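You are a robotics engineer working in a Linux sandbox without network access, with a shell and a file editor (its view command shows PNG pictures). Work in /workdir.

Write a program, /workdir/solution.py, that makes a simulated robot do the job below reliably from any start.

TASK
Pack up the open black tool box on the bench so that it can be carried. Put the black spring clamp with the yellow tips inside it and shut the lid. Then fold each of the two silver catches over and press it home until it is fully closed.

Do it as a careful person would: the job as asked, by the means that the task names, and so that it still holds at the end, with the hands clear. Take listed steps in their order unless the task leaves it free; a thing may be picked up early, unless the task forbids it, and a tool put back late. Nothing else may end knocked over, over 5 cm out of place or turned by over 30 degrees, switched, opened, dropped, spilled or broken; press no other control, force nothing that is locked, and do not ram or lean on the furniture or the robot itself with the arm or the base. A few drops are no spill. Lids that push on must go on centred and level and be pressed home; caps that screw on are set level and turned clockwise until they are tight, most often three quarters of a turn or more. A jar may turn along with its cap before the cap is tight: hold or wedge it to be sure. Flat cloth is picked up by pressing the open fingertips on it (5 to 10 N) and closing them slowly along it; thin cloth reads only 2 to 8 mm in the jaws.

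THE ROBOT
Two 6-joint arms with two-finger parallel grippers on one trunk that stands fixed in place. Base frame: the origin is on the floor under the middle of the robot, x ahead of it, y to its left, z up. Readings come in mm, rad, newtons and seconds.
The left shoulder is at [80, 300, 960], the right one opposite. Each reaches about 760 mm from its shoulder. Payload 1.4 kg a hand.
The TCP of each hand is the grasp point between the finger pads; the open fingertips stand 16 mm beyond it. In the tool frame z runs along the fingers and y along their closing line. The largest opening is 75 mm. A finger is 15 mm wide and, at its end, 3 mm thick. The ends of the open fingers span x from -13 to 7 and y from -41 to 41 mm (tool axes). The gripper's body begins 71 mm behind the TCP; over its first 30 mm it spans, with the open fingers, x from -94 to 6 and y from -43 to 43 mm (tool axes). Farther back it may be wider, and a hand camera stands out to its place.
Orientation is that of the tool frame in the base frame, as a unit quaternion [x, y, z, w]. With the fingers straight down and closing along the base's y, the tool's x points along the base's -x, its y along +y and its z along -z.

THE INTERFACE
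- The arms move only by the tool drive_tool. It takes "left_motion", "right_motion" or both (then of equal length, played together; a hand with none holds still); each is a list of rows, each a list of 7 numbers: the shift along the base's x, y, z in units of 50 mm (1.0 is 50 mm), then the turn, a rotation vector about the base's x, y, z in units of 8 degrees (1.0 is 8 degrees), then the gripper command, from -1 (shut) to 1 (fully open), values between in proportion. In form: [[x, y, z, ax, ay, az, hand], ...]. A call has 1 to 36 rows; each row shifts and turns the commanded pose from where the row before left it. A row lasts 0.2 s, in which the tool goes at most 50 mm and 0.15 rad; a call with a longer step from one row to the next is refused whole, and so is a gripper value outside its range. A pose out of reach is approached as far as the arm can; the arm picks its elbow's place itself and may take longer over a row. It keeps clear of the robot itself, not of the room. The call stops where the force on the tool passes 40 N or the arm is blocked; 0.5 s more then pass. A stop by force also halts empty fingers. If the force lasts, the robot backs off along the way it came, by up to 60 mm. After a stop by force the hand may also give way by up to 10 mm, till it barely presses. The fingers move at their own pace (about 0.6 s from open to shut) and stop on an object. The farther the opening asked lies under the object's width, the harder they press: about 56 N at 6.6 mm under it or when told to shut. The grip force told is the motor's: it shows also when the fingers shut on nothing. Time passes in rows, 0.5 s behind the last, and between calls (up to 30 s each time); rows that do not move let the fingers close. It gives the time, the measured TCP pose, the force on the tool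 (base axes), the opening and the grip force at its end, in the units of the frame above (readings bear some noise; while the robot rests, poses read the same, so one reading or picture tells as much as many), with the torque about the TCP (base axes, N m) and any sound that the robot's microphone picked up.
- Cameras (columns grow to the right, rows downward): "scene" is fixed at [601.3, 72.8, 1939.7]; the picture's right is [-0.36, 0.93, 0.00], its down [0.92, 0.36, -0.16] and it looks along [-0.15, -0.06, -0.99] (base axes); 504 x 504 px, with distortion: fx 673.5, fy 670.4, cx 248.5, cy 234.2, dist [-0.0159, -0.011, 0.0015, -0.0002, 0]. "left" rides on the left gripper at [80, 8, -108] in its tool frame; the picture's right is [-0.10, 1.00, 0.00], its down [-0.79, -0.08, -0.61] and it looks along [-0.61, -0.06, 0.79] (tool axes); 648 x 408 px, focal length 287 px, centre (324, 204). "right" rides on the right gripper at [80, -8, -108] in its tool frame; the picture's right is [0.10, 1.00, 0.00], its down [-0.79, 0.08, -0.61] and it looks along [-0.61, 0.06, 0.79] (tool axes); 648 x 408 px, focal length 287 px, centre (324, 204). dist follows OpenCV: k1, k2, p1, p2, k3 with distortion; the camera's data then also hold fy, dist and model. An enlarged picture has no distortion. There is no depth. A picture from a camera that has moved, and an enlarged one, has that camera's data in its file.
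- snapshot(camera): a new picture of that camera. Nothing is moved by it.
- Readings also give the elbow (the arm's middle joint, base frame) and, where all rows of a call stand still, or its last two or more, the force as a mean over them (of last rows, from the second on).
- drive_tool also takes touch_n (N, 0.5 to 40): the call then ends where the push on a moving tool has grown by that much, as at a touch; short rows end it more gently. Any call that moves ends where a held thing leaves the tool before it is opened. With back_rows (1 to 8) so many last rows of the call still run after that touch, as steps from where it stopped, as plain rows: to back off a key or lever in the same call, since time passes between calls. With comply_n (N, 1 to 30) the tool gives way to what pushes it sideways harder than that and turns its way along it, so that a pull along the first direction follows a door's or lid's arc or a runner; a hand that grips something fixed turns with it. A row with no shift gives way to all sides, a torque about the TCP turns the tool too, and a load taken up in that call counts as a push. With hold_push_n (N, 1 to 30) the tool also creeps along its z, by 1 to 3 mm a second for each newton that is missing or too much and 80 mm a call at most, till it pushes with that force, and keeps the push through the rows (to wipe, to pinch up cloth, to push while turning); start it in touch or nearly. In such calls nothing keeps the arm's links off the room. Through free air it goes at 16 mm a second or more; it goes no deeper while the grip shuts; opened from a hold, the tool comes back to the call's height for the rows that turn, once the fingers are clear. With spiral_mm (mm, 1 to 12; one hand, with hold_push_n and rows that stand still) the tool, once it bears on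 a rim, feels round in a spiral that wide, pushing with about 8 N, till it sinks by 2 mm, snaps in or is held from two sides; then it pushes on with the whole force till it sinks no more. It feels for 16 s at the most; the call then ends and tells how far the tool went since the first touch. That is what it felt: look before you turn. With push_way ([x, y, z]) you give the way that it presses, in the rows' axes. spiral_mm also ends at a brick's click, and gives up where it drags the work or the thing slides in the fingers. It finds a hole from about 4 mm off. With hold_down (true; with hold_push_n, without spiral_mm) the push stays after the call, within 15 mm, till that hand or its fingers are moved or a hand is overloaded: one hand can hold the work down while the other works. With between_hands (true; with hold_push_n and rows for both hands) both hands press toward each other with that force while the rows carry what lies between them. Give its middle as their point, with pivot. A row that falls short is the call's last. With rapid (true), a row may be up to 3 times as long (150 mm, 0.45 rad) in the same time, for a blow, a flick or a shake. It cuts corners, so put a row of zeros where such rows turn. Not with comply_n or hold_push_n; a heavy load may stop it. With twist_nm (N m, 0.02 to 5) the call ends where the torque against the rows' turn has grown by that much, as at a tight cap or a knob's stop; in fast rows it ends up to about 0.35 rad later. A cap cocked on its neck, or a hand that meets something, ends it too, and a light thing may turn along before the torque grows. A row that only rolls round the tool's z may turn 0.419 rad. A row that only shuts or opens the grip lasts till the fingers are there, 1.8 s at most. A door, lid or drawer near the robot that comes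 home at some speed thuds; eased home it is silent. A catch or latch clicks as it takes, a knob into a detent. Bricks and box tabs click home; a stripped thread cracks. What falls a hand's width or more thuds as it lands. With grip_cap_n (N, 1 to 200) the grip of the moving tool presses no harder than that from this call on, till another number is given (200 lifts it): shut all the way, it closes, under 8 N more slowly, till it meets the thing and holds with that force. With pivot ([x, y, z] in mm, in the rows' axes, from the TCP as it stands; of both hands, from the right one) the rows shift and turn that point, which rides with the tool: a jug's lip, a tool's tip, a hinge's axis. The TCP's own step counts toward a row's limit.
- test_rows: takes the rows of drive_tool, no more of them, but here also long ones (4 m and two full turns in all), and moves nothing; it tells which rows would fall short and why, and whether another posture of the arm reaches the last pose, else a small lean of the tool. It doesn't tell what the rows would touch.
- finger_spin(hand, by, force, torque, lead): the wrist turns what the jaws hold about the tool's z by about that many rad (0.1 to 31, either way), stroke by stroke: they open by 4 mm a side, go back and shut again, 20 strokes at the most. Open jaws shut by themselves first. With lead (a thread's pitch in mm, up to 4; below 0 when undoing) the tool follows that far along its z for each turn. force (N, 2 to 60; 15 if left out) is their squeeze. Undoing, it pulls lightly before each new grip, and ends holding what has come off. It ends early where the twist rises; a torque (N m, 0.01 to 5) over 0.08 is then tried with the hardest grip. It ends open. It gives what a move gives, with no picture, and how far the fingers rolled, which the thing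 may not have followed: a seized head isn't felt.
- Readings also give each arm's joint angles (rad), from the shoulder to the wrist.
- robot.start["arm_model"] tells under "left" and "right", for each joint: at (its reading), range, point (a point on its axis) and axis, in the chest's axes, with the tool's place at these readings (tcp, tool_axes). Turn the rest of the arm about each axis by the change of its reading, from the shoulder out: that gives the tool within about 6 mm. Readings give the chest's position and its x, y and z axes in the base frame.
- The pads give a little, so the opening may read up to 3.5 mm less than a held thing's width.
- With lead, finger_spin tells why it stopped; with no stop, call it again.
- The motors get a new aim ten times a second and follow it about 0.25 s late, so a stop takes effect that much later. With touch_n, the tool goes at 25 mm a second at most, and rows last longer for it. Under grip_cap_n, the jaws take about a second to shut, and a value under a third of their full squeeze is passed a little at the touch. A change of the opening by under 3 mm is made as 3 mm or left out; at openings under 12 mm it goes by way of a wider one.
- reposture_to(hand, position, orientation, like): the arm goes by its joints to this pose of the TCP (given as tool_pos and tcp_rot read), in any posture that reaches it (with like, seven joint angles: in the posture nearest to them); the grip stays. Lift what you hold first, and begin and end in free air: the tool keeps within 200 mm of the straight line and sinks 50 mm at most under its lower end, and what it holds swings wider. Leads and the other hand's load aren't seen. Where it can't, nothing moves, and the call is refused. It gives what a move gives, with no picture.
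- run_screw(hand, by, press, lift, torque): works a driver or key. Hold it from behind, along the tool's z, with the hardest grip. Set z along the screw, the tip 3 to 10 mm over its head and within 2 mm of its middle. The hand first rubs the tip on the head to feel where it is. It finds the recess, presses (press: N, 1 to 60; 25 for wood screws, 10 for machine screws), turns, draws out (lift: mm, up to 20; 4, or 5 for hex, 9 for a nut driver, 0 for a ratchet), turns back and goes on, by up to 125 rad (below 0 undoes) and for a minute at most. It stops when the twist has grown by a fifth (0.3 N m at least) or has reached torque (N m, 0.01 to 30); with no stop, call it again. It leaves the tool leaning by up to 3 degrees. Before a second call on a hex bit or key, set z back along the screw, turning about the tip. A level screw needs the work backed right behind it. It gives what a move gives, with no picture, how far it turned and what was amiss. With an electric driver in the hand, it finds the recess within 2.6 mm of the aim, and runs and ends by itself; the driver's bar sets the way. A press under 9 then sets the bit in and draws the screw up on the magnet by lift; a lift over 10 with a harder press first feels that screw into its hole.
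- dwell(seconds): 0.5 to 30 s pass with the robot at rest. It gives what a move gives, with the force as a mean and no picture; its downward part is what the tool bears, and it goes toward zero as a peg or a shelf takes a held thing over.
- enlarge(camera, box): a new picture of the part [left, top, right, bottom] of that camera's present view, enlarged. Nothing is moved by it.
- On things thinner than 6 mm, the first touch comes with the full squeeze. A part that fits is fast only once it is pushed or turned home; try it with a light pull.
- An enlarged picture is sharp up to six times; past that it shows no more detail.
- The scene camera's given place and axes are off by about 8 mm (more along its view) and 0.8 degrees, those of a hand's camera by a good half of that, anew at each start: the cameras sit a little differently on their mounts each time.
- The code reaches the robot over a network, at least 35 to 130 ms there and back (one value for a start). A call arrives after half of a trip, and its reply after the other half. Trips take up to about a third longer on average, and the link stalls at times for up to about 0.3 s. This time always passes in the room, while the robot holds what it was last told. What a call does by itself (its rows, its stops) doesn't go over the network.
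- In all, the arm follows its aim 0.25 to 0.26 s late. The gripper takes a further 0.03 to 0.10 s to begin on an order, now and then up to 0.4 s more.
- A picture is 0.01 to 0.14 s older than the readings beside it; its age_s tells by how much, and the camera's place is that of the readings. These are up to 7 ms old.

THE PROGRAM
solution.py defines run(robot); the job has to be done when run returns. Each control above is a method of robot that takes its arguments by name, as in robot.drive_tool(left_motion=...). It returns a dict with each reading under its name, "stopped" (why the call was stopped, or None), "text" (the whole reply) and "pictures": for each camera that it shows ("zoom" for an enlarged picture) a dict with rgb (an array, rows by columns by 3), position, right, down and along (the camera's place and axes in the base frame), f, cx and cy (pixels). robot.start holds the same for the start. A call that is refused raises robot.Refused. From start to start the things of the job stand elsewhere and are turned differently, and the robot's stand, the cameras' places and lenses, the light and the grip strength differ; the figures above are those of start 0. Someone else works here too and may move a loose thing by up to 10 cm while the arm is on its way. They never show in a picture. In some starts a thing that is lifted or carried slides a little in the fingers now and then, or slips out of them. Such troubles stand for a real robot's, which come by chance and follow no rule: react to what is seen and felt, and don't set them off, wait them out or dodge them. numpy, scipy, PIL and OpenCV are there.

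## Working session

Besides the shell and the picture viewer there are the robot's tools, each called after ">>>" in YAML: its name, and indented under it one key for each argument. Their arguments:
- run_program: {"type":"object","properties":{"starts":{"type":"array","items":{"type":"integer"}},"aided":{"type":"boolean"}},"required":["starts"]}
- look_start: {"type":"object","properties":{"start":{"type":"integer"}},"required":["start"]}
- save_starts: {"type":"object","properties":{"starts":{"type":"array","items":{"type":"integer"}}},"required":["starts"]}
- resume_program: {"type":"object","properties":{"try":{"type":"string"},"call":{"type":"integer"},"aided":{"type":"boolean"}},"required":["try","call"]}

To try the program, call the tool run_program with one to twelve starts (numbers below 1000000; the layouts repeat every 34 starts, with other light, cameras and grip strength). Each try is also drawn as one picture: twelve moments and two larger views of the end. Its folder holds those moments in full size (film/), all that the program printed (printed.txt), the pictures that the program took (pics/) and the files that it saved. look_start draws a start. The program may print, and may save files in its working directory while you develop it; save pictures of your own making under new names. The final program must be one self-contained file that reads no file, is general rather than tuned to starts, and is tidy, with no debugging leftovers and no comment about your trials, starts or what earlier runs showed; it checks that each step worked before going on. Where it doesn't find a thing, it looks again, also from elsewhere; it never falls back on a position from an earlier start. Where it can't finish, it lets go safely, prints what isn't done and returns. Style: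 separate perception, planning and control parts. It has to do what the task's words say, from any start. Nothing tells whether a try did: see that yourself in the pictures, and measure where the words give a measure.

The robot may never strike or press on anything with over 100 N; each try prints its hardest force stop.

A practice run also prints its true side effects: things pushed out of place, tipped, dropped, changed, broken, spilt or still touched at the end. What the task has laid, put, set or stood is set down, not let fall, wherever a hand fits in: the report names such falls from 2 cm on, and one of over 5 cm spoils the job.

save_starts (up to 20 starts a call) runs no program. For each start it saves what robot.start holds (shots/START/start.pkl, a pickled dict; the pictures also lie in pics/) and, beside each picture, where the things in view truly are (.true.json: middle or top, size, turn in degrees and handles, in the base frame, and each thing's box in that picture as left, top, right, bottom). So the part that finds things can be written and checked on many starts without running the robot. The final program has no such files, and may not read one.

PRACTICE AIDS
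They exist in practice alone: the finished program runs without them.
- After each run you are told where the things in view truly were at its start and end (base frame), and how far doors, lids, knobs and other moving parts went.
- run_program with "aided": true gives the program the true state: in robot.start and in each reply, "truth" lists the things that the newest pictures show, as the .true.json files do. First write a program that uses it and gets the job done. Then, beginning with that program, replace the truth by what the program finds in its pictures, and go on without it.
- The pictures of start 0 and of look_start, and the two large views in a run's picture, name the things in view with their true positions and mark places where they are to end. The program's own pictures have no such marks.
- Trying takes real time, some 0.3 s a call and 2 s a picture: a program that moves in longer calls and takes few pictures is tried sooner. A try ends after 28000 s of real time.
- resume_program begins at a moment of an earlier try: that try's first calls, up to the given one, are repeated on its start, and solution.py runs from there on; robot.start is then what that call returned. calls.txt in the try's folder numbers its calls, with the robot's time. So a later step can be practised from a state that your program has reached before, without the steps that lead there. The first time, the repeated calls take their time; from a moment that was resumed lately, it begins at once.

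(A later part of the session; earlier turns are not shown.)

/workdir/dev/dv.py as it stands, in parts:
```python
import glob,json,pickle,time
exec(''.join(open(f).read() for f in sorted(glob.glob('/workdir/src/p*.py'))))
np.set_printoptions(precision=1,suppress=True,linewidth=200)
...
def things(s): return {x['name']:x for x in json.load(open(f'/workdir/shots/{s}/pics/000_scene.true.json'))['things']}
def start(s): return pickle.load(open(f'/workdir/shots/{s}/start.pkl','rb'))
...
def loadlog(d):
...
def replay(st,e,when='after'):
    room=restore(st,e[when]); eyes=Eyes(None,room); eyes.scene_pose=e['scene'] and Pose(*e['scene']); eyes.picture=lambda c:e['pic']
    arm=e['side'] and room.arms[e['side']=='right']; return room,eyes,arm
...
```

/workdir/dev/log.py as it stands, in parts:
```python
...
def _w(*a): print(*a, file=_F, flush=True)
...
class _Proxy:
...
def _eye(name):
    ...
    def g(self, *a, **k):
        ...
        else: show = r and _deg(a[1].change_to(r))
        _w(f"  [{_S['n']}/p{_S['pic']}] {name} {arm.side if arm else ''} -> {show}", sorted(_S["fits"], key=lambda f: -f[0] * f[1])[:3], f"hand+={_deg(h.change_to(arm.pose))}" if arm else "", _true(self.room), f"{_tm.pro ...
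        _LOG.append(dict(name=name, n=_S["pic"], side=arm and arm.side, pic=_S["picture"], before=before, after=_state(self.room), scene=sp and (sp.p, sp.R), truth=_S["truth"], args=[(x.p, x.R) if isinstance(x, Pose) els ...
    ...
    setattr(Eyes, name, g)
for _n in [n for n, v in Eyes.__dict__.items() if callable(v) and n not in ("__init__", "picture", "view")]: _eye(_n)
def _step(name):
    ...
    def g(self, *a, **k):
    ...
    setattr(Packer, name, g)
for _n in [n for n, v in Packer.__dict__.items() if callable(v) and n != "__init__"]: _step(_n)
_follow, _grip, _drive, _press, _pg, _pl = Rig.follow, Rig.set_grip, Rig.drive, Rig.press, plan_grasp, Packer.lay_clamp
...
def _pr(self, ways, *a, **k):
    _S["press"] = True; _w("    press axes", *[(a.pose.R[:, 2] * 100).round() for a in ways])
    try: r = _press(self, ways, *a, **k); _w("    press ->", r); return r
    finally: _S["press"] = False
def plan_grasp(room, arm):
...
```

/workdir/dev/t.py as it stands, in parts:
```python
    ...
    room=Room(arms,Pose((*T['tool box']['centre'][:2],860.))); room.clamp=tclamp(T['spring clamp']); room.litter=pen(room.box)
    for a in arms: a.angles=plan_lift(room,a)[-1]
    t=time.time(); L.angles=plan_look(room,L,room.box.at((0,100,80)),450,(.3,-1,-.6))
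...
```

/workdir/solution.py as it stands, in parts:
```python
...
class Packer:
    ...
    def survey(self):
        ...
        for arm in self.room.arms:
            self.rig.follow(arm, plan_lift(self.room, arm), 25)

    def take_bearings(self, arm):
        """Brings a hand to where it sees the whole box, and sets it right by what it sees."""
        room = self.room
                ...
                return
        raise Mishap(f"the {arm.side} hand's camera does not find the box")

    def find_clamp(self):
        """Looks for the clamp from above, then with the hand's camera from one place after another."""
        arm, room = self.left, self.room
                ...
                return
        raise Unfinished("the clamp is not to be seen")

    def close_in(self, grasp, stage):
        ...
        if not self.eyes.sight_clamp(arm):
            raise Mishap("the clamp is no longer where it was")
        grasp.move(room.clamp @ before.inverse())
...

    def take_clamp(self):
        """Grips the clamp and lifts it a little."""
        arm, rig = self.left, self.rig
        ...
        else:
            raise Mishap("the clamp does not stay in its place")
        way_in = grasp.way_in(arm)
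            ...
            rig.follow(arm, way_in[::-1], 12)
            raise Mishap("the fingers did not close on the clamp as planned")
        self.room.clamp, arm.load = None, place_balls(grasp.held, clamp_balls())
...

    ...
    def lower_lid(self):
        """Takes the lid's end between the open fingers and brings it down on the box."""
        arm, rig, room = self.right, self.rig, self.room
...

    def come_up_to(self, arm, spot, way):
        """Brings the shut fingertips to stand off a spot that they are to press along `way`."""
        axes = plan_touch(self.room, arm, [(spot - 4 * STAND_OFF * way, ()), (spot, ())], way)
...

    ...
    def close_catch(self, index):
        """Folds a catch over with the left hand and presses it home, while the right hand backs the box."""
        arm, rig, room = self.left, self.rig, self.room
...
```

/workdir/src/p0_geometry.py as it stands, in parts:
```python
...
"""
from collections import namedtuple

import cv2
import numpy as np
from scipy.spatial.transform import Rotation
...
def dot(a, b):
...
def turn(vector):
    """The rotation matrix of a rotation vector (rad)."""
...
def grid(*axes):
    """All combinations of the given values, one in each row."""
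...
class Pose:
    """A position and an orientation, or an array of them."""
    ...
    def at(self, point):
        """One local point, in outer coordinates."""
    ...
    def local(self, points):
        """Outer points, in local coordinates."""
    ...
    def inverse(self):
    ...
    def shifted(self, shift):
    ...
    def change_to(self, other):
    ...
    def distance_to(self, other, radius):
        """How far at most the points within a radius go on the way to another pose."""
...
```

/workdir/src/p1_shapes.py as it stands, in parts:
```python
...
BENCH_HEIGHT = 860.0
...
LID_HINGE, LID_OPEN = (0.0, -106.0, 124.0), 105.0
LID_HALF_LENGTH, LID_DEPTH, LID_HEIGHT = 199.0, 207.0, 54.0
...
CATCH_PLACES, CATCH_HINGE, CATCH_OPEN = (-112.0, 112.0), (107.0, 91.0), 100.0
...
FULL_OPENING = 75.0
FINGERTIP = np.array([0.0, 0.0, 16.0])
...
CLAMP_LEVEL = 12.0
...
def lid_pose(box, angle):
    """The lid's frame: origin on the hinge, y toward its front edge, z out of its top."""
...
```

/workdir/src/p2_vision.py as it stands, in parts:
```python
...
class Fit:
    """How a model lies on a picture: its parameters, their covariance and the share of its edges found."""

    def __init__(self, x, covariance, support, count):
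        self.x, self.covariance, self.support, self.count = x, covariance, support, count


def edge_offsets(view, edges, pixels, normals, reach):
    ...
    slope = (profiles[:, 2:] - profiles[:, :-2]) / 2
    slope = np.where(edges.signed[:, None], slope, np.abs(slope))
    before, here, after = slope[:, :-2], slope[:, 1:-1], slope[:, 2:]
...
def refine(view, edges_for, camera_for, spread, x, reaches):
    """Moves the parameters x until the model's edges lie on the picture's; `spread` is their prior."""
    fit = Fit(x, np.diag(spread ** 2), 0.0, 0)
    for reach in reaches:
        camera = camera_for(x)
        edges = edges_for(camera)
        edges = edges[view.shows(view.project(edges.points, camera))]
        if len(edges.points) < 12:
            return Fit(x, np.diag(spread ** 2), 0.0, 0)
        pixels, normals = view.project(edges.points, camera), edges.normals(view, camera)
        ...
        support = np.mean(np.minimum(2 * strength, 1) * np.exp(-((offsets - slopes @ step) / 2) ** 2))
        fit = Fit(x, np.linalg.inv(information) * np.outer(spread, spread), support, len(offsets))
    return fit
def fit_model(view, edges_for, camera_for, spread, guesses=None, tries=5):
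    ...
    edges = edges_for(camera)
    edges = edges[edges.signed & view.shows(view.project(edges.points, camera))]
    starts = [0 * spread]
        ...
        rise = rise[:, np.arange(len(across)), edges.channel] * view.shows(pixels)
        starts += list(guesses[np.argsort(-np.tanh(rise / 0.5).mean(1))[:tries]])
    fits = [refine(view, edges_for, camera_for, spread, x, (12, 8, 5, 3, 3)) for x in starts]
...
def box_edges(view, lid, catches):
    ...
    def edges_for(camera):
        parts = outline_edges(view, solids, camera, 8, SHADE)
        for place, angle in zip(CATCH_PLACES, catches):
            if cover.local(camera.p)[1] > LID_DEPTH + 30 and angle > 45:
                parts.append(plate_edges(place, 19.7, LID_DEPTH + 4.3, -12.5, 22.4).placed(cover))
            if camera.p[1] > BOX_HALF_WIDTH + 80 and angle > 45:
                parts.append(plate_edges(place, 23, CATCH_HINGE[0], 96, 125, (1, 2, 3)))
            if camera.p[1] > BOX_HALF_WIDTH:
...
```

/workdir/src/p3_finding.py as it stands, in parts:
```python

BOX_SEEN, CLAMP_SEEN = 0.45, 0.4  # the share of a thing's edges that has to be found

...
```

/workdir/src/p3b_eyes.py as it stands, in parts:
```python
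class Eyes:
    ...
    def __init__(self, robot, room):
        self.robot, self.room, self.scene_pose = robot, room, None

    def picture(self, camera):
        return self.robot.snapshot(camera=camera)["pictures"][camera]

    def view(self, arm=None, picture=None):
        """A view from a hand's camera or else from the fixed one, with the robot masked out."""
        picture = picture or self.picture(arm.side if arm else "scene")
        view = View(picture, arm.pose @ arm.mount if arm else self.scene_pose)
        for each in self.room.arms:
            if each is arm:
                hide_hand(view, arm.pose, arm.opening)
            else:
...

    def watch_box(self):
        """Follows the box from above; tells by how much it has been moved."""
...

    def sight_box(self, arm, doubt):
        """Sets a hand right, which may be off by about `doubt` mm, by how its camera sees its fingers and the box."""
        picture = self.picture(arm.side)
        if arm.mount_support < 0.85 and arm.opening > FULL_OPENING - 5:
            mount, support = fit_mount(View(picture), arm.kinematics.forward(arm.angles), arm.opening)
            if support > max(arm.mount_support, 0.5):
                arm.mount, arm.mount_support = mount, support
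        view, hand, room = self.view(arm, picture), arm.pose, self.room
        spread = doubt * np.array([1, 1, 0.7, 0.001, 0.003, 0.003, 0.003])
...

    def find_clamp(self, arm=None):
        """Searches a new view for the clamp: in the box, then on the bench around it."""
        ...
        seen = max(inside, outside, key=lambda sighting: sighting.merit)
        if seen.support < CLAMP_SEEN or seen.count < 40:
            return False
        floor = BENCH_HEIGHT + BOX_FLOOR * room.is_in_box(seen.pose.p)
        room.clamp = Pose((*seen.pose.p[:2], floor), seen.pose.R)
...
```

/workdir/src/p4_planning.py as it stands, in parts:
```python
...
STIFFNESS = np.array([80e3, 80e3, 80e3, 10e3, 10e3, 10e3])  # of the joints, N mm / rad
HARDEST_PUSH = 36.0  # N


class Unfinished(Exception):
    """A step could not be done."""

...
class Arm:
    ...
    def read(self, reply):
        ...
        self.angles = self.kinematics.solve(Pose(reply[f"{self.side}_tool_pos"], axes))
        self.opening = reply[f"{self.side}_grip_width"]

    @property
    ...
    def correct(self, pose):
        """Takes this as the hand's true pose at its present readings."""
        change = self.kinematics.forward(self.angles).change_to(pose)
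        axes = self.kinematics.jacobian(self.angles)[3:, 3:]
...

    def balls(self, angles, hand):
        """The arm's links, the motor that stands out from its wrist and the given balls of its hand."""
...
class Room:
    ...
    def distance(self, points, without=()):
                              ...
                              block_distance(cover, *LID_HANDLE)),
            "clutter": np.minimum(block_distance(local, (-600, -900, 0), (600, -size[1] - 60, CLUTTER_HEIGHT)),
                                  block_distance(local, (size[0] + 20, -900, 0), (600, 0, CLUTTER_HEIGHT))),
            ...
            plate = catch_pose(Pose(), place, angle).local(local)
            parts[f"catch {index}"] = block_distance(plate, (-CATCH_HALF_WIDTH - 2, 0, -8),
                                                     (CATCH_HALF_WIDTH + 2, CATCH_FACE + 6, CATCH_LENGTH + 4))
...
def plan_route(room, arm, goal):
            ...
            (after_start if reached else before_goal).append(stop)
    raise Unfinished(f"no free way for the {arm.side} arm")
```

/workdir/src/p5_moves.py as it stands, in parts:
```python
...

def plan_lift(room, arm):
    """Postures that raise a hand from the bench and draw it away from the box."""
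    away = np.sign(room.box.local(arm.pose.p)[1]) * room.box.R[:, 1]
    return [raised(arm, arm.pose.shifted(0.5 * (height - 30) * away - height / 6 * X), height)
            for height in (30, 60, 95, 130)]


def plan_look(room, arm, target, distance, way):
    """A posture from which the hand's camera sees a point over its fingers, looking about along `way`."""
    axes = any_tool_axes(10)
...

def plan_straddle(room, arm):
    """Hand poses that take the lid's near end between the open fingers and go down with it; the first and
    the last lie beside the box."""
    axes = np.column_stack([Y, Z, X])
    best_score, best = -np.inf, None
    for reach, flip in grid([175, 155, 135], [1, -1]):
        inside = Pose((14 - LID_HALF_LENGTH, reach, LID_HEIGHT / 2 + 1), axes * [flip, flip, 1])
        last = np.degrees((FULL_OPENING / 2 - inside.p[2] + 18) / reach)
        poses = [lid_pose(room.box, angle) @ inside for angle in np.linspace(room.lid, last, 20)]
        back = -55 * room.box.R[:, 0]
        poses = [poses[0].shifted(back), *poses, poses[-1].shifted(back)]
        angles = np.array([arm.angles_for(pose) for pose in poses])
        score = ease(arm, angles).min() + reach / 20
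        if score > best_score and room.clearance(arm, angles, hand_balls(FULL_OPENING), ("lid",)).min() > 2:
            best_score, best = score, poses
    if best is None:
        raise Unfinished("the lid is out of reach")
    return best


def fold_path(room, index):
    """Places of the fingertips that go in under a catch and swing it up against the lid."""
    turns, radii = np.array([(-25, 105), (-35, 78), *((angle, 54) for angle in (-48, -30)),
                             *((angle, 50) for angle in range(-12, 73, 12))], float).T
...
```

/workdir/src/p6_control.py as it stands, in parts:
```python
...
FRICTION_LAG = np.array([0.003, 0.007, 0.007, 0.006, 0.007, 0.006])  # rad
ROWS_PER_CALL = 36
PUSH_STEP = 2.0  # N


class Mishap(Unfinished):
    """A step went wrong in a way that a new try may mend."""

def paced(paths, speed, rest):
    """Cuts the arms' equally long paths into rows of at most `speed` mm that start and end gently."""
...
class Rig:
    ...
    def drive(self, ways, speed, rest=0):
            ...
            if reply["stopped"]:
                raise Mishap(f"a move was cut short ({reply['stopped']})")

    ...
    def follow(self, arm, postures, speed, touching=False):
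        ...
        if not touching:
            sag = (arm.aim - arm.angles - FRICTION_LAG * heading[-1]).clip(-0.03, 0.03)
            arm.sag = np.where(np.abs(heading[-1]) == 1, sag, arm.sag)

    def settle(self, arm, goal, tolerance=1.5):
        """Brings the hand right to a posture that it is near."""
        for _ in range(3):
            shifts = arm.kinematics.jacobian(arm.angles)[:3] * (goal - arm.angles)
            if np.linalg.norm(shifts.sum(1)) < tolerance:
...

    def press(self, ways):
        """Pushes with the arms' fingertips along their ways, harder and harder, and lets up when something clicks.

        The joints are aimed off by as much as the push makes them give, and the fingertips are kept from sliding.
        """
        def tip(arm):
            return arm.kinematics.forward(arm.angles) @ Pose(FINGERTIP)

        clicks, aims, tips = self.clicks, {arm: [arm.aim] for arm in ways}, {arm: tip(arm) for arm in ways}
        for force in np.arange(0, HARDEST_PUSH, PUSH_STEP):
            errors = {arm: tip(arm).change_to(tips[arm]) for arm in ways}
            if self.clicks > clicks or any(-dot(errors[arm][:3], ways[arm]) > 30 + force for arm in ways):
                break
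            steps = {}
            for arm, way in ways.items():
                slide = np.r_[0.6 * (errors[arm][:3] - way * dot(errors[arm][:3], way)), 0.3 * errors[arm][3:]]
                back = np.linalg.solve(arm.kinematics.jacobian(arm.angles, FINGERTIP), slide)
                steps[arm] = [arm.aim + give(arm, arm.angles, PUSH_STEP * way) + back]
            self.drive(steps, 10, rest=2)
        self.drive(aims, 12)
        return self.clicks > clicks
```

View /workdir/pics/m.png

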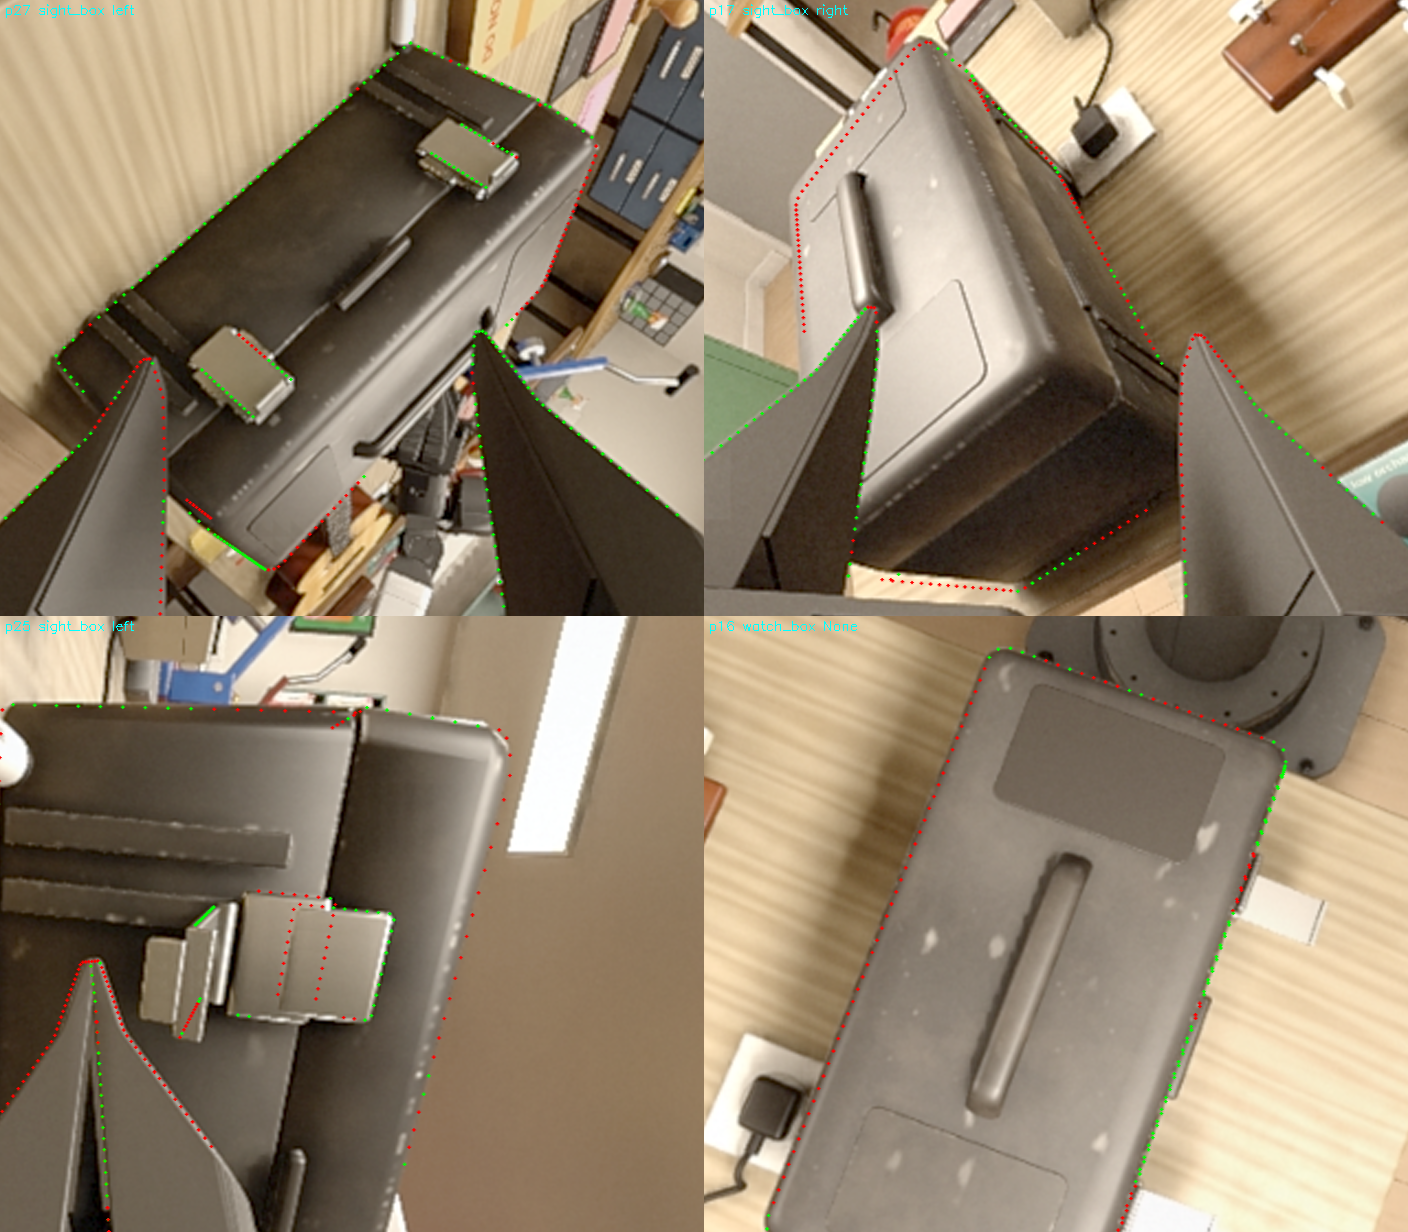

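```bash
cd /workdir; python3 - <<'EOF'
def sub(p,*pairs):
    p='/workdir/src/'+p; s=open(p).read()
    for a,b in pairs:
        assert a in s,(p,a); s=s.replace(a,b)
    open(p,'w').write(s)
sub('p2_vision.py',
('''        edges = edges[edges.signed & view.shows''' if False else "    edges = edges[edges.signed & view.shows(view.project(edges.points, camera))]","    edges = edges[view.shows(view.project(edges.points, camera))]"),
('''        starts += list(guesses''','''        rise = np.where(edges.signed, rise, np.maximum(rise, -0.5 * rise))
        starts += list(guesses'''),
("np.where(edges.signed[:, None], slope, np.abs(slope))","np.where(edges.signed[:, None], slope, np.maximum(slope, -0.7 * slope))"),
('''        parts = outline_edges(view, solids, camera, 8, SHADE)
''','''        parts = outline_edges(view, solids, camera, 8, SHADE)
        for part in parts:
            part.signed = cover.local(part.points)[:, 2] < (LID_HEIGHT / 2 if lid < 45 else np.inf)
'''),
('''                parts.append(plate_edges(place, 19.7, LID_DEPTH + 4.3, -12.5, 22.4).placed(cover))''',
 '''                low, sides = (-12.5, (0, 1, 2, 3)) if lid > 6 else (2, (1, 2, 3))
                parts.append(plate_edges(place, 19.7, LID_DEPTH + 4.3, low, 22.4, sides).placed(cover))'''),
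('''96, 125, (1, 2, 3)))''','''96, 125, (1, 2, 3) if lid > 6 else (1, 3)))'''),
('''    def __init__(self, x, covariance, support, count):
        self.x, self.covariance, self.support, self.count = x, covariance, support, count
''','''    def __init__(self, x, support=0.0, count=0):
        self.x, self.support, self.count = x, support, count
'''),
("its parameters, their covariance and the share of its edges found.","its parameters, and what share of how many edge points is found."),
("    fit = Fit(x, np.diag(spread ** 2), 0.0, 0)\n","    fit = Fit(x)\n"),
("return Fit(x, np.diag(spread ** 2), 0.0, 0)","return Fit(x)"),
("Fit(x, np.linalg.inv(information) * np.outer(spread, spread), support, len(offsets))","Fit(x, support, len(offsets))"),
)
sub('p3b_eyes.py',
('''        self.robot, self.room, self.scene_pose = robot, room, None
''','''        self.robot, self.room, self.scene_pose = robot, room, None
        for arm in room.arms:
            self.check_mount(arm, robot.start["pictures"][arm.side])

    @staticmethod
    def check_mount(arm, picture):
        """Learns where the camera sits on a hand from a picture of its open fingers, unless that is well known."""
        if arm.mount_support < 0.8 and arm.opening > FULL_OPENING - 5:
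            mount, support = fit_mount(View(picture), arm.kinematics.forward(arm.angles), arm.opening)
            if support > max(arm.mount_support, 0.5):
                arm.mount, arm.mount_support = mount, support
'''),
('''        if arm.mount_support < 0.85 and arm.opening > FULL_OPENING - 5:
            mount, support = fit_mount(View(picture), arm.kinematics.forward(arm.angles), arm.opening)
            if support > max(arm.mount_support, 0.5):
                arm.mount, arm.mount_support = mount, support
''','''        self.check_mount(arm, picture)
'''))
EOF
sed -i 's/n not in ("__init__", "picture", "view")/n not in ("__init__", "picture", "view", "check_mount")/; /if d > 1: _w("   creep"/d' dev/log.py
sed -i 's/eyes=Eyes(None,room);/eyes=Eyes.__new__(Eyes); eyes.room=room;/' dev/dv.py
cd dev; cat > t2.py <<'EOF'
from dv import *
st,LOG=loadlog('012_start0'); ims=[]
for e in LOG:
    if e['name']=='sight_box':
        room,eyes,arm=replay(st,e,'before'); a0=Arm(st,arm.side); arm.mount,arm.mount_support=fit_mount(View(st['pictures'][arm.side]),a0.pose,a0.opening)
        v=eyes.view(arm); out=[]
        for lid in (0,3,6,12,105):
            seen=locate(v,arm.pose.p,box_edges(v,lid,room.catches),room.box,15*np.array([1,1,.7,.001,.003,.003,.003])); out.append((round(seen.support,2),seen.count))
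        eyes.sight_box(arm,15); print(e['n'],arm.side,room.lid,room.catches,*[f'{a}/{b}' for a,b in out],arm.shift,np.degrees(arm.wrist_error[3:]))
    if e['name']=='watch_box':
        room,eyes,arm=replay(st,e,'before'); v=eyes.view(); print('   scene',e['n'],[round(float(locate(v,room.box.p,box_edges(v,lid,room.catches),room.box,(20,20,.1,.05,1e-4,1e-4,1e-4)).support),2) for lid in (0,12,30,60,105)])
st=start(1); L,R=arms=[Arm(st,'left'),Arm(st,'right')]; room=Room(arms,Pose((520,-85,860.)))
for reach,flip in grid([175,155,135],[1,-1]):
    inside = Pose((14 - LID_HALF_LENGTH, reach, LID_HEIGHT / 2 + 1), np.column_stack([Y, Z, X]) * [flip, flip, 1])
    poses = [lid_pose(room.box, angle) @ inside for angle in np.linspace(105, 9, 6)]; poses=[poses[0].shifted(-55*X),*poses,poses[-1].shifted(-55*X)]
    A=np.array([R.angles_for(p) for p in poses]); print(reach,flip,np.degrees(R.kinematics.margin(A)).round(),room.clearance(R,A,hand_balls(75),('lid',)).round(),np.degrees(A[-1]).round())
EOF
python3 t2.py
```

```text
   scene 2 [0.8, 0.52, 0.38, 0.48, 0.83]
3 left 105.0 [100.0, 100.0] 0.61/271 0.57/276 0.57/285 0.64/333 0.92/223 [-4.4 16.8 -2.5] [-1.2 -0.4  0.7]
   scene 9 [0.83, 0.52, 0.43, 0.52, 0.85]
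   scene 10 [0.8, 0.52, 0.37, 0.48, 0.83]
11 left 105.0 [100.0, 100.0] 0.6/278 0.61/291 0.61/299 0.64/337 0.92/246 [-3.8 16.2 -1.8] [-1.1 -0.4  0.7]
   scene 13 [0.79, 0.52, 0.38, 0.47, 0.83]
14 right 105.0 [100.0, 100.0] 0.39/149 0.41/163 0.43/164 0.41/156 0.9/216 [-3.7 11.8  1. ] [-1.4  0.5 -2.7]
15 right 105.0 [100.0, 100.0] 0.0/0 0.0/0 0.0/0 0.0/0 0.75/77 [-12.6   4.1  -3.2] [-2.6 -6.1 -0.1]
   scene 16 [0.74, 0.48, 0.33, 0.29, 0.36]
17 right 0.0 [100.0, 100.0] 0.54/156 0.62/151 0.61/150 0.58/154 0.45/109 [-6.1 17.2  3.2] [-0.2  0.2 -3.1]
   scene 18 [0.75, 0.47, 0.32, 0.28, 0.36]
19 right 0.0 [100.0, 100.0] 0.72/158 0.68/159 0.65/159 0.59/159 0.39/199 [-9.1 18.1  0.7] [-1.7  0.5 -1.9]
   scene 20 [0.75, 0.47, 0.33, 0.28, 0.36]
21 left 0.0 [100.0, 100.0] 0.87/281 0.74/282 0.66/289 0.54/325 0.65/249 [-4.2 18.2  1.2] [-1.  -0.9  0.2]
22 left 0.0 [100.0, 100.0] 0.78/123 0.66/125 0.73/132 0.47/153 0.7/152 [-5.2 14.  -7.5] [-13.3  -1.9  13.9]
   scene 23 [0.76, 0.48, 0.33, 0.36, 0.38]
24 left 0.0 [0.0, 100.0] 0.84/240 0.71/245 0.66/250 0.56/258 0.61/224 [-4.7 17.2  1.2] [-1.1 -1.   0.3]
25 left 0.0 [0.0, 100.0] 0.76/122 0.67/186 0.62/128 0.41/157 0.53/144 [ 1.2 10.3 -9.5] [-10.7   2.2  11.1]
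   scene 26 [0.75, 0.52, 0.43, 0.38, 0.37]
27 left 0.0 [0.0, 0.0] 0.84/209 0.8/208 0.73/213 0.67/234 0.6/207 [-4.3 17.8  2.3] [-1.  -0.9  0. ]
   scene 28 [0.76, 0.51, 0.42, 0.38, 0.38]
29 right 0.0 [0.0, 0.0] 0.67/138 0.65/143 0.64/144 0.62/147 0.39/135 [-1.1 12.1 -2.7] [-1.7 -0.2 -3.2]
   scene 30 [0.76, 0.52, 0.42, 0.36, 0.38]
31 right 0.0 [0.0, 0.0] 0.71/163 0.67/160 0.55/160 0.49/160 0.4/211 [-5.7 15.8  1.1] [-1.9  0.7 -3.2]
175.0 1.0 [-47. -47. -58. -39. -19.  -0.  19.  11.] [-21.  18.  35.  53.  57.  43.  10.  33.] [ 77.  -4. 143. -49.  77. -99.]
175.0 -1.0 [18. 31. 39. 31. 23. 19. 17.  7.] [-3. 24. 42. 62. 77. 64. 13. 33.] [ 81.  11. 123. -44.  81.  81.]
155.0 1.0 [-47. -47. -58. -39. -19.  -0.  18.  12.] [-24.  20.  35.  52.  48.  38.   6.  32.] [ 76.  -8. 148. -50.  76. -99.]
155.0 -1.0 [16. 29. 34. 32. 24. 20. 18.  8.] [-8. 21. 39. 59. 75. 55.  9. 31.] [ 80.   7. 128. -45.  80.  81.]
135.0 1.0 [-47. -47. -58. -39. -19.  -0.  14.   9.] [-26.  25.  37.  49.  42.  33.   3.  30.] [ 75. -12. 152. -50.  75. -99.]
135.0 -1.0 [14. 24. 29. 32. 25. 21. 19.  9.] [-12.  19.  37.  57.  73.  46.   6.  30.] [ 79.   4. 132. -47.  79.  81.]
```

```bash
cd /workdir/dev; cat > t2.py <<'EOF'
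from dv import *
st=start(1); L,R=arms=[Arm(st,'left'),Arm(st,'right')]; room=Room(arms,Pose((520,-85,860.)))
print(things(1)['tool box left catch'])
inside = Pose((14 - LID_HALF_LENGTH, 175, LID_HEIGHT / 2 + 1), np.column_stack([Y, Z, X]) * [-1, -1, 1])
p=(lid_pose(room.box,105)@inside).shifted(-55*X); A=R.angles_for(p); B=R.balls(A,hand_balls(75)); g=room.distance(B[:,:3],('lid',))-B[:,3]
print(np.degrees(A),B[np.argmin(g)],np.argmin(g),len(B),R.kinematics.links(A),room.clearance(R,A,hand_balls(75),('lid',)),g.min())
EOF
python3 t2.py; grep -c . ../runs/012_start0/calls.txt; sed -n 48,51p ../runs/012_start0/calls.txt | cut -c1-200
```

```text
{'name': 'tool box left catch', 'centre': [632.0, 55.0, 939.0], 'handles': [[632.0, 76.0, 929.0]], 'moves': 'turns', 'axis': [-1.0, 0.0, 0.0], 'pivot': [632.0, 22.0, 951.0], 'now': 100.0, 'shut_open': [0.0, 100.0], 'box': [184, 146, 217, 167]}
[ 25.3 -69.5 127.   32.6  25.3 -15. ] [ -33.6 -344.4 1006.3   44. ] 116 126 [[  78.2 -291.5  960.2]
 [-145.4 -397.3 1052.5]
 [  46.8 -306.4 1188.3]
 [ 113.6 -274.8 1188.3]] -2.670247788364918 -2.670247788364918
133
48 79.9 s drive_tool
49 87.5 s drive_tool
50 91.0 s drive_tool
51 92.2 s drive_tool
```

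```bash
cd /workdir; cat > dev/ed.py <<'EOF'
def sub(p,*pairs):
    p='/workdir/'+('src/' if '/' not in p else '')+p; s=open(p).read()
    for a,b in pairs:
        if isinstance(a,tuple):
            i=s.index(a[0]); j=s.index(a[1],i) if a[1] else len(s); s=s[:i]+b+s[j:]
        else:
            assert a in s,(p,a); s=s.replace(a,b)
    open(p,'w').write(s)
EOF
cd dev; python3 - <<'EOF'
from ed import sub
sub('p4_planning.py',
('''class Unfinished(Exception):
    """A step could not be done."""''','''class Mishap(Exception):
    """A step has gone wrong or cannot be done as things stand."""'''),
("raise Unfinished(","raise Mishap("),
("block_distance(local, (-600, -900, 0), (600, -size[1] - 60, CLUTTER_HEIGHT))","block_distance(local, (-280, -900, 0), (600, -size[1] - 60, CLUTTER_HEIGHT))"),
('''        self.opening = reply[f"{self.side}_grip_width"]
''','''        self.opening, self.force = reply[f"{self.side}_grip_width"], np.array(reply[f"{self.side}_force"])
'''),
("HARDEST_PUSH = 36.0","HARDEST_PUSH = 35.0"),
(('''        change = self.kinematics.forward(self.angles).change_to(pose)''','''    def balls('''),
'''        self.shift = pose.p - self.kinematics.forward(self.angles).p
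        axes = self.kinematics.jacobian(self.angles)[3:, 3:]
        for _ in range(2):
            self.wrist_error[3:] += np.linalg.solve(axes.T @ axes + 0.2 * np.eye(3), axes.T @ self.pose.change_to(pose)[3:])

'''))
sub('p5_moves.py',("raise Unfinished(","raise Mishap("),
(('def plan_straddle','def fold_path'),'''def plan_straddle(room, arm):
    """Hand poses that take the lid's near end between the open fingers and go down with it; the first and the
    last lie beside the box. Toward the end the fingers dip, so that the lid slides off without being dragged."""
    best_score, best = -np.inf, None
    for reach, flip in grid([175, 155, 135], [1, -1]):
        hand = Pose((14, 0, FULL_OPENING / 2), np.column_stack([flip * Y, flip * Z, X]))
        poses = []
        for angle in np.linspace(room.lid, np.degrees(30 / reach), 20):
            dip = np.radians(np.interp(angle, (15, 50), (15, 0)))
            edge = Pose((-LID_HALF_LENGTH, reach, (LID_HEIGHT - FULL_OPENING) / 2 + 1), turn(dip * Y))
            poses.append(lid_pose(room.box, angle) @ edge @ hand)
        back = -55 * room.box.R[:, 0]
        poses = [poses[0].shifted(back), *poses, poses[-1].shifted(back)]
        angles = np.array([arm.angles_for(pose) for pose in poses])
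        score = ease(arm, angles).min() + reach / 10
        if score > best_score and room.clearance(arm, angles, hand_balls(FULL_OPENING), ("lid",)).min() > 0:
            best_score, best = score, poses
    if best is None:
        raise Mishap("the lid is out of reach")
    return best


'''))
sub('p3_finding.py',("BOX_SEEN, CLAMP_SEEN = 0.45, 0.4  # the share of a thing's edges that has to be found","BOX_SEEN, CLAMP_SEEN, CLAMP_SEEN_FROM_ABOVE = 0.55, 0.45, 0.62  # the share of the edges that has to be found"))
sub('p3b_eyes.py',
(('    def sight_box','    def find_clamp'),'''    def sight_box(self, arm, doubt, lids=()):
        """Sets a hand right, which may be off by about `doubt` mm, by how its camera sees the box.

        If the lid may also stand at other angles, it is taken to be at the one that fits best.
        """
        picture = self.picture(arm.side)
        self.check_mount(arm, picture)
        view, hand, room = self.view(arm, picture), arm.pose, self.room
        spread = doubt * np.array([1, 1, 0.7, 0.001, 0.003, 0.003, 0.003])
        sightings = {lid: locate(view, hand.p, box_edges(view, lid, room.catches), room.box, spread)
                     for lid in (room.lid, *lids)}
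        lid, seen = max(sightings.items(), key=lambda item: item[1].support)
        if seen.support < BOX_SEEN or seen.count < 100:
            return False
        room.lid = lid
        arm.correct(room.box @ seen.pose.inverse() @ Pose(hand.p, seen.twist @ hand.R))
        return True

'''),
("        if seen.support < CLAMP_SEEN or seen.count < 40:\n            return False\n        floor","        if seen.support < (CLAMP_SEEN if arm else CLAMP_SEEN_FROM_ABOVE) or seen.count < 40:\n            return False\n        floor"))
sub('p6_control.py',
(('class Mishap','def paced'),''),
("PUSH_STEP = 2.0","PUSH_STEP = 2.5"),
(".clip(-0.03, 0.03)",".clip(-0.05, 0.05)"),
("tolerance=1.5):","tolerance=2.5):"),("        for _ in range(3):\n            shifts","        for _ in range(2):\n            shifts"),
(('    def press(',None),'''    def press(self, ways):
        """Pushes with the arms' fingertips along their ways, evenly and ever harder, and lets up at a click.

        The joints are aimed off by as much as the push makes them give, and the fingertips are kept from sliding.
        """
        def tip(arm):
            return arm.kinematics.forward(arm.angles) @ Pose(FINGERTIP)

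        clicks, aims, tips = self.clicks, {arm: [arm.aim] for arm in ways}, {arm: tip(arm) for arm in ways}
        for _ in range(MOST_PUSH_STEPS):
            pushes = {arm: max(-dot(arm.force, way), 0) for arm, way in ways.items()}
            errors = {arm: tip(arm).change_to(tips[arm]) for arm in ways}
            missed = any(-dot(errors[arm][:3], way) > 40 + pushes[arm] for arm, way in ways.items())
            if self.clicks > clicks or missed or max(np.linalg.norm(arm.force) for arm in ways) > HARDEST_PUSH:
                break
            steps = {}
            for arm, way in ways.items():
                more = np.clip(min(pushes.values()) + PUSH_STEP + 1 - pushes[arm], 0, PUSH_STEP)
                slide = np.r_[0.6 * (errors[arm][:3] - way * dot(errors[arm][:3], way)), 0.3 * errors[arm][3:]]
                back = np.linalg.solve(arm.kinematics.jacobian(arm.angles, FINGERTIP), slide)
                steps[arm] = [arm.aim + give(arm, arm.angles, more * way) + back]
            self.drive(steps, 10, rest=2)
        self.drive(aims, 12)
'''),
("ROWS_PER_CALL = 36\n","ROWS_PER_CALL = 36\nMOST_PUSH_STEPS = 28\n"))
EOF
cat > ../src/p7_task.py <<'EOF'


# =================================================================================== task

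# Where each hand looks at the box from: the point looked at, the distance and the way, in the box frame.
LOOKOUTS = {"left": (((0, 100, 80), 450, (0.3, -1, -0.6)), ((0, 100, 80), 430, (0.7, -0.7, -0.9))),
            "right": (((-60, -80, 130), 430, (1, 0.3, -0.7)), ((-60, -60, 130), 430, (0.7, 0.7, -0.8)))}
SEARCH_PLACES = ((-110, 190, 0), (110, 190, 0), (0, 0, 0), (-260, 60, 0), (260, 60, 0))
LID_ANGLES = (0.0, 4.0, 8.0, 15.0, 70.0, 85.0, LID_OPEN)
LID_SPOT = (-100.0, LID_DEPTH - 22, LID_HEIGHT)
CATCH_SPOT, BRACE_SPOT = (CATCH_HINGE[0] + 15, 142.0), (LID_HINGE[1], 150.0)
STAND_OFF = 12.0
TRIES = 3


class Packer:
    """The steps of the job. Each tells whether it is known to be done, and is repeated until it is."""

    def __init__(self, robot):
        self.left, self.right = Arm(robot.start, "left"), Arm(robot.start, "right")
        self.room = Room((self.left, self.right))
        self.eyes, self.rig = Eyes(robot, self.room), Rig(robot, self.room)
        self.grasp, self.lid_is_home = None, False

    def persist(self, step, rounds):
        """Repeats a step until it is done; gives None then, or else what stood in the way."""
        trouble = "it did not take"
        for _ in range(rounds):
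            try:
                if step():
                    return None
            except Mishap as mishap:
                trouble = str(mishap)
                with suppress(Mishap):
                    self.draw_back()
        return trouble

    def draw_back(self):
        """Draws a hand that is at work on something back along its fingers."""
        if self.left.opening < 5:
            self.left.load = NO_BALLS
        for arm in self.room.arms if self.room.box else ():
            way = straight(arm, arm.pose @ Pose(-50 * Z))
            way = way[np.cumprod(arm.kinematics.margin(way) > 0.02) > 0]
            gaps = self.room.clearance(arm, np.array([arm.angles, *way]), without=("lid",))
            if len(way) and self.room.clearance(arm, arm.angles) < TRAVEL_CLEARANCE and gaps.min() > min(gaps[0], 8) - 3:
                self.rig.follow(arm, way, 12, touching=True)

    def go_to_lookout(self, arm, number=0):
        target, distance, way = LOOKOUTS[arm.side][number]
        self.rig.travel(arm, plan_look(self.room, arm, self.room.box.at(target), distance, self.room.box.R @ way))

    def take_bearings(self, arm, lids=()):
        """Brings a hand to where it sees the whole box, and sets it right by what it sees."""
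        for number in range(len(LOOKOUTS[arm.side])):
            self.go_to_lookout(arm, number)
            self.eyes.watch_box()
            if self.eyes.sight_box(arm, 15, lids):
                return
        raise Mishap(f"the {arm.side} hand's camera does not find the box")

    def survey(self):
        """Lifts the hands off the bench and finds the box."""
        found = self.eyes.find_box()
        for arm in self.room.arms:
            self.rig.follow(arm, plan_lift(self.room, arm), 25)
        return found

    # ------------------------------------------------------------------------------ the clamp

    def stow_clamp(self):
        if not len(self.left.load):
            self.find_clamp()
            if self.room.is_in_box(self.room.clamp.p):
                self.room.clamp = None
                return True
            self.take_clamp()
        self.lay_clamp()
        return False

    def find_clamp(self):
        """Looks for the clamp from above, then with the hand's camera from one place after another."""
        arm, room = self.left, self.room
        self.take_bearings(arm)
        if self.eyes.find_clamp() or self.eyes.find_clamp(arm):
            return
        for place in SEARCH_PLACES:
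            with suppress(Mishap):
                self.rig.travel(arm, plan_look(room, arm, room.box.at(place), 340, -Z))
                if self.eyes.find_clamp(arm):
                    return
        raise Mishap("the clamp is not to be seen")

    def grasp_still_suits(self):
        """Looks at the clamp from where the hand is, and lets the grasp follow it if it has only shifted a little."""
        before = self.room.clamp
        if not self.eyes.sight_clamp(self.left):
            raise Mishap("the clamp is no longer where it was")
        self.grasp.move(self.room.clamp @ before.inverse())
        return before.distance_to(self.room.clamp, 80) < 10

    def reach_for_clamp(self):
        """Brings the open fingers to just above the clamp."""
        arm, rig = self.left, self.rig
        for _ in range(TRIES):
            self.grasp = plan_grasp(self.room, arm)
            rig.set_grip(arm, self.grasp.opening)
            rig.travel(arm, self.grasp.way_in(arm)[0])
            if self.grasp_still_suits():
                rig.follow(arm, self.grasp.way_in(arm)[1:3], 12)
                if self.grasp_still_suits():
                    return
        raise Mishap("the clamp does not stay in its place")

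    def take_clamp(self):
        """Grips the clamp and lifts it a little."""
        self.reach_for_clamp()
        arm, rig, grasp = self.left, self.rig, self.grasp
        way_in = grasp.way_in(arm)
        rig.settle(arm, way_in[2])
        rig.follow(arm, way_in[3:], 8, touching=True)
        rig.set_grip(arm, grasp.width + 8)
        rig.follow(arm, straight(arm, grasp.snug.shifted(-3 * Z)), 5, touching=True)
        rig.set_grip(arm, 0)
        if not grasp.width - 9 < arm.opening < grasp.width + 7:
            rig.set_grip(arm, grasp.opening)
            rig.follow(arm, way_in[::-1], 12)
            raise Mishap("the fingers did not close on the clamp as planned")
        self.room.clamp, arm.load = None, place_balls(grasp.held, clamp_balls())
        rig.follow(arm, way_in[3:0:-1], 8)

    def check_hold(self):
        """Sees how the clamp sits in the hand; tells by how much it has slid."""
        arm, grasp, before = self.left, self.grasp, self.grasp.held
        if arm.opening < 5:
            raise Mishap("the clamp slipped out of the fingers")
        grasp.held = self.eyes.held_pose(arm, before) or before
        arm.load = place_balls(grasp.held, clamp_balls())
        return before.distance_to(grasp.held, 80)

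    def lay_clamp(self):
        """Carries the clamp over the box and lays it on the floor, or puts it back if it is held too badly."""
        self.check_hold()
        for _ in range(TRIES):
            laying = plan_laying(self.room, self.left, self.grasp.held, self.grasp.width)
            if laying is None:
                return self.put_clamp_back()
            self.rig.travel(self.left, laying.way_in[0])
            if self.check_hold() < 8 and self.eyes.watch_box() == 0:
                return self.set_clamp_down(laying.pose, laying.way_in)
        raise Mishap("the clamp keeps sliding in the fingers")

    def put_clamp_back(self):
        arm, pose = self.left, self.grasp.snug
        balls = place_balls(pose, arm.load)
        pose = pose.shifted(max(0, BENCH_HEIGHT + CLAMP_LEVEL - balls[:, 2].min()) * Z)
        way_in = np.array([raised(arm, pose @ Pose(-back * Z), 0) for back in (45, 30, 15)])
        self.rig.travel(arm, way_in[0])
        self.set_clamp_down(pose, way_in)

    def set_clamp_down(self, pose, way_in):
        arm, rig = self.left, self.rig
        rig.follow(arm, way_in[1:], 15)
        rig.lower(arm, pose)
        rig.set_grip(arm, min(arm.opening + 22, FULL_OPENING))
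        arm.load = NO_BALLS
        rig.follow(arm, way_in[::-1], 15)

    # ------------------------------------------------------------------ the lid and the catches

    def shut_lid(self):
        self.take_bearings(self.left, LID_ANGLES)
        if self.room.lid == 0 and self.lid_is_home:
            return True
        clicks = self.rig.clicks
        if self.room.lid > 45:
            self.lower_lid()
            self.lid_is_home = self.rig.clicks > clicks
        else:
            self.come_up_to(self.left, lid_pose(self.room.box, self.room.lid).at(LID_SPOT), -Z)
            self.press({self.left: -Z})
            self.lid_is_home = True
        return False

    def lower_lid(self):
        """Takes the lid's end between the open fingers and brings it down on the box."""
        arm, rig = self.right, self.rig
        rig.set_grip(arm, FULL_OPENING)
        self.take_bearings(arm)
        poses = plan_straddle(self.room, arm)
        rig.travel(arm, arm.angles_for(poses[0]))
        rig.settle(arm, arm.angles_for(poses[0]))
        rig.follow(arm, straight(arm, poses[1]), 10)
        rig.follow(arm, [arm.angles_for(pose) for pose in poses[2:-1]], 22, touching=True)
        self.room.lid = 0.0
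        rig.follow(arm, straight(arm, poses[-1]), 8, touching=True)

    def come_up_to(self, arm, spot, way):
        """Brings the shut fingertips to stand off a spot that they are to press along `way`."""
        start = spot - 3.5 * STAND_OFF * way
        axes = plan_touch(self.room, arm, [(start, ()), (spot, ())], way)
        self.rig.set_grip(arm, 0)
        self.rig.travel(arm, arm.angles_for(tip_at(start, axes)))
        self.stand_off(arm, spot, way, axes)

    def stand_off(self, arm, spot, way, axes):
        pose = tip_at(spot - STAND_OFF * way, axes)
        self.rig.follow(arm, straight(arm, pose), 10)
        self.rig.settle(arm, arm.angles_for(pose))

    def press(self, ways):
        """Presses from where the fingertips stand off, and backs away."""
        ends = {arm: arm.pose.shifted(-2.5 * STAND_OFF * way) for arm, way in ways.items()}
        self.rig.press(ways)
        for arm, end in ends.items():
            self.rig.follow(arm, straight(arm, end), 15)

    def close_catch(self, index):
        """Folds a catch over with the left hand and presses it home, while the right hand backs the box."""
        arm, rig, room = self.left, self.rig, self.room
        self.take_bearings(arm)
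        place, inward, clicks = CATCH_PLACES[index], -room.box.R[:, 1], rig.clicks
        spot, path, own = room.box.at((place, *CATCH_SPOT)), fold_path(room, index), (f"catch {index}",)
        stages = [(tip, ()) for tip in path[:3]] + [(tip, own) for tip in (*path[3::2], spot)]
        axes = plan_touch(room, arm, stages, inward)
        rig.set_grip(arm, 0)
        rig.travel(arm, arm.angles_for(tip_at(path[0], axes)))
        self.eyes.sight_box(arm, 5)
        rig.follow(arm, arm.angles_for(tip_at(path[:3], axes)), 10)
        rig.follow(arm, arm.angles_for(tip_at(path[3:], axes)), 10, touching=True)
        self.stand_off(arm, spot, inward, axes)
        if rig.clicks == clicks:
            self.come_up_to(self.right, room.box.at((place, *BRACE_SPOT)), -inward)
            self.press({arm: inward, self.right: -inward})
        if rig.clicks > clicks:
            room.catches[index] = 0.0
        return rig.clicks > clicks

    def stand_clear(self):
        """Sets down what is still held, and takes both hands away from the box."""
        if len(self.left.load):
            self.put_clamp_back()
        for arm in self.room.arms if self.room.box else ():
            self.go_to_lookout(arm)
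        return True


def run(robot):
    packer = Packer(robot)
    steps = [("finding the tool box", packer.survey, TRIES),
             ("putting the clamp in the box", packer.stow_clamp, 3 * TRIES),
             ("shutting the lid", packer.shut_lid, 2 * TRIES),
             ("closing the near catch", partial(packer.close_catch, 0), TRIES),
             ("closing the far catch", partial(packer.close_catch, 1), TRIES)]
    for number, (_, step, rounds) in enumerate(steps):
        trouble = packer.persist(step, rounds)
        if trouble:
            print(f"Not done: {', '.join(name for name, _, _ in steps[number:])} ({trouble}).")
            break
    trouble = packer.persist(packer.stand_clear, TRIES)
    if trouble:
        print(f"Not done: taking the hands away ({trouble}).")
EOF
python3 - <<'EOF'
from ed import sub
sub('p0_geometry.py',("from collections import namedtuple\n","from collections import namedtuple\nfrom contextlib import suppress\nfrom functools import partial\n"))
sub('p5_moves.py',(('def plan_lift','def plan_look'),'''def plan_lift(room, arm):
    """Postures that raise a hand from the bench and draw it aside; none of them lies lower than the hand is."""
    rise = max(BENCH_HEIGHT + 155 - arm.pose.p[2], 0)
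    aside = np.sign(arm.kinematics.base[1]) * Y
    return [raised(arm, arm.pose.shifted(rise * (0.5 * max(share - 0.25, 0) * aside - share / 6 * X)), rise * share)
            for share in (0.25, 0.5, 0.75, 1)]


'''),("def plan_lift(room, arm)","def plan_lift(arm)"),("; none of them lies lower than the hand is.","."))
sub('p7_task.py',("plan_lift(self.room, arm)","plan_lift(arm)"))
sub('dev/log.py',('''    try: r = _press(self, ways, *a, **k); _w("    press ->", r); return r''','''    try: return _press(self, ways, *a, **k)'''),
('''if callable(v) and n != "__init__"]: _step''','''if callable(v) and n not in ("__init__", "persist", "stand_off", "go_to_lookout", "press", "grasp_still_suits", "check_hold")]: _step'''),
('''        _w(f"  [{_S['n']}/p{_S['pic']}] {name}''','''        if name == "sight_box": show = f"{r} lid {self.room.lid}"
        _w(f"  [{_S['n']}/p{_S['pic']}] {name}'''))
EOF
sed -i 's/Unfinished/Mishap/; s/plan_lift(room,a)/plan_lift(a)/' t.py
cat > t2.py <<'EOF'
from dv import *
for b in grid([490,520,570,620,640],[-100,-85,-35,15,30]):
    st=start(1); L,R=arms=[Arm(st,'left'),Arm(st,'right')]; room=Room(arms,Pose((*b,860.)))
    try: P=plan_straddle(room,R); A=np.array([R.angles_for(p) for p in P]); print(b,np.degrees(R.kinematics.margin(A)).min().round(),lid_pose(room.box,105).local(P[1].p)[1].round(),room.clearance(R,A,hand_balls(75),('lid',)).min().round(),end=' | ')
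    except Mishap as e: print(b,e,end=' | ')
EOF
python3 t2.py; cd ..; ./build.sh dev/log.py
```

```text
[ 490. -100.] 11.0 175.0 13.0 | [490. -85.] 13.0 175.0 13.0 | [490. -35.] 14.0 175.0 13.0 | [490.  15.] 9.0 175.0 13.0 | [490.  30.] 8.0 175.0 13.0 | [ 520. -100.] 17.0 175.0 13.0 | [520. -85.] 18.0 175.0 13.0 | [520. -35.] 18.0 175.0 13.0 | [520.  15.] 16.0 175.0 13.0 | [520.  30.] 16.0 175.0 13.0 | [ 570. -100.] 26.0 175.0 13.0 | [570. -85.] 25.0 175.0 13.0 | [570. -35.] 23.0 175.0 13.0 | [570.  15.] 22.0 175.0 13.0 | [570.  30.] 21.0 175.0 13.0 | [ 620. -100.] 33.0 175.0 13.0 | [620. -85.] 32.0 175.0 13.0 | [620. -35.] 29.0 175.0 13.0 | [620.  15.] 27.0 175.0 13.0 | [620.  30.] 26.0 175.0 13.0 | [ 640. -100.] 36.0 175.0 13.0 | [640. -85.] 34.0 175.0 13.0 | [640. -35.] 31.0 175.0 13.0 | [640.  15.] 29.0 175.0 13.0 | [640.  30.] 28.0 175.0 13.0 | 
```

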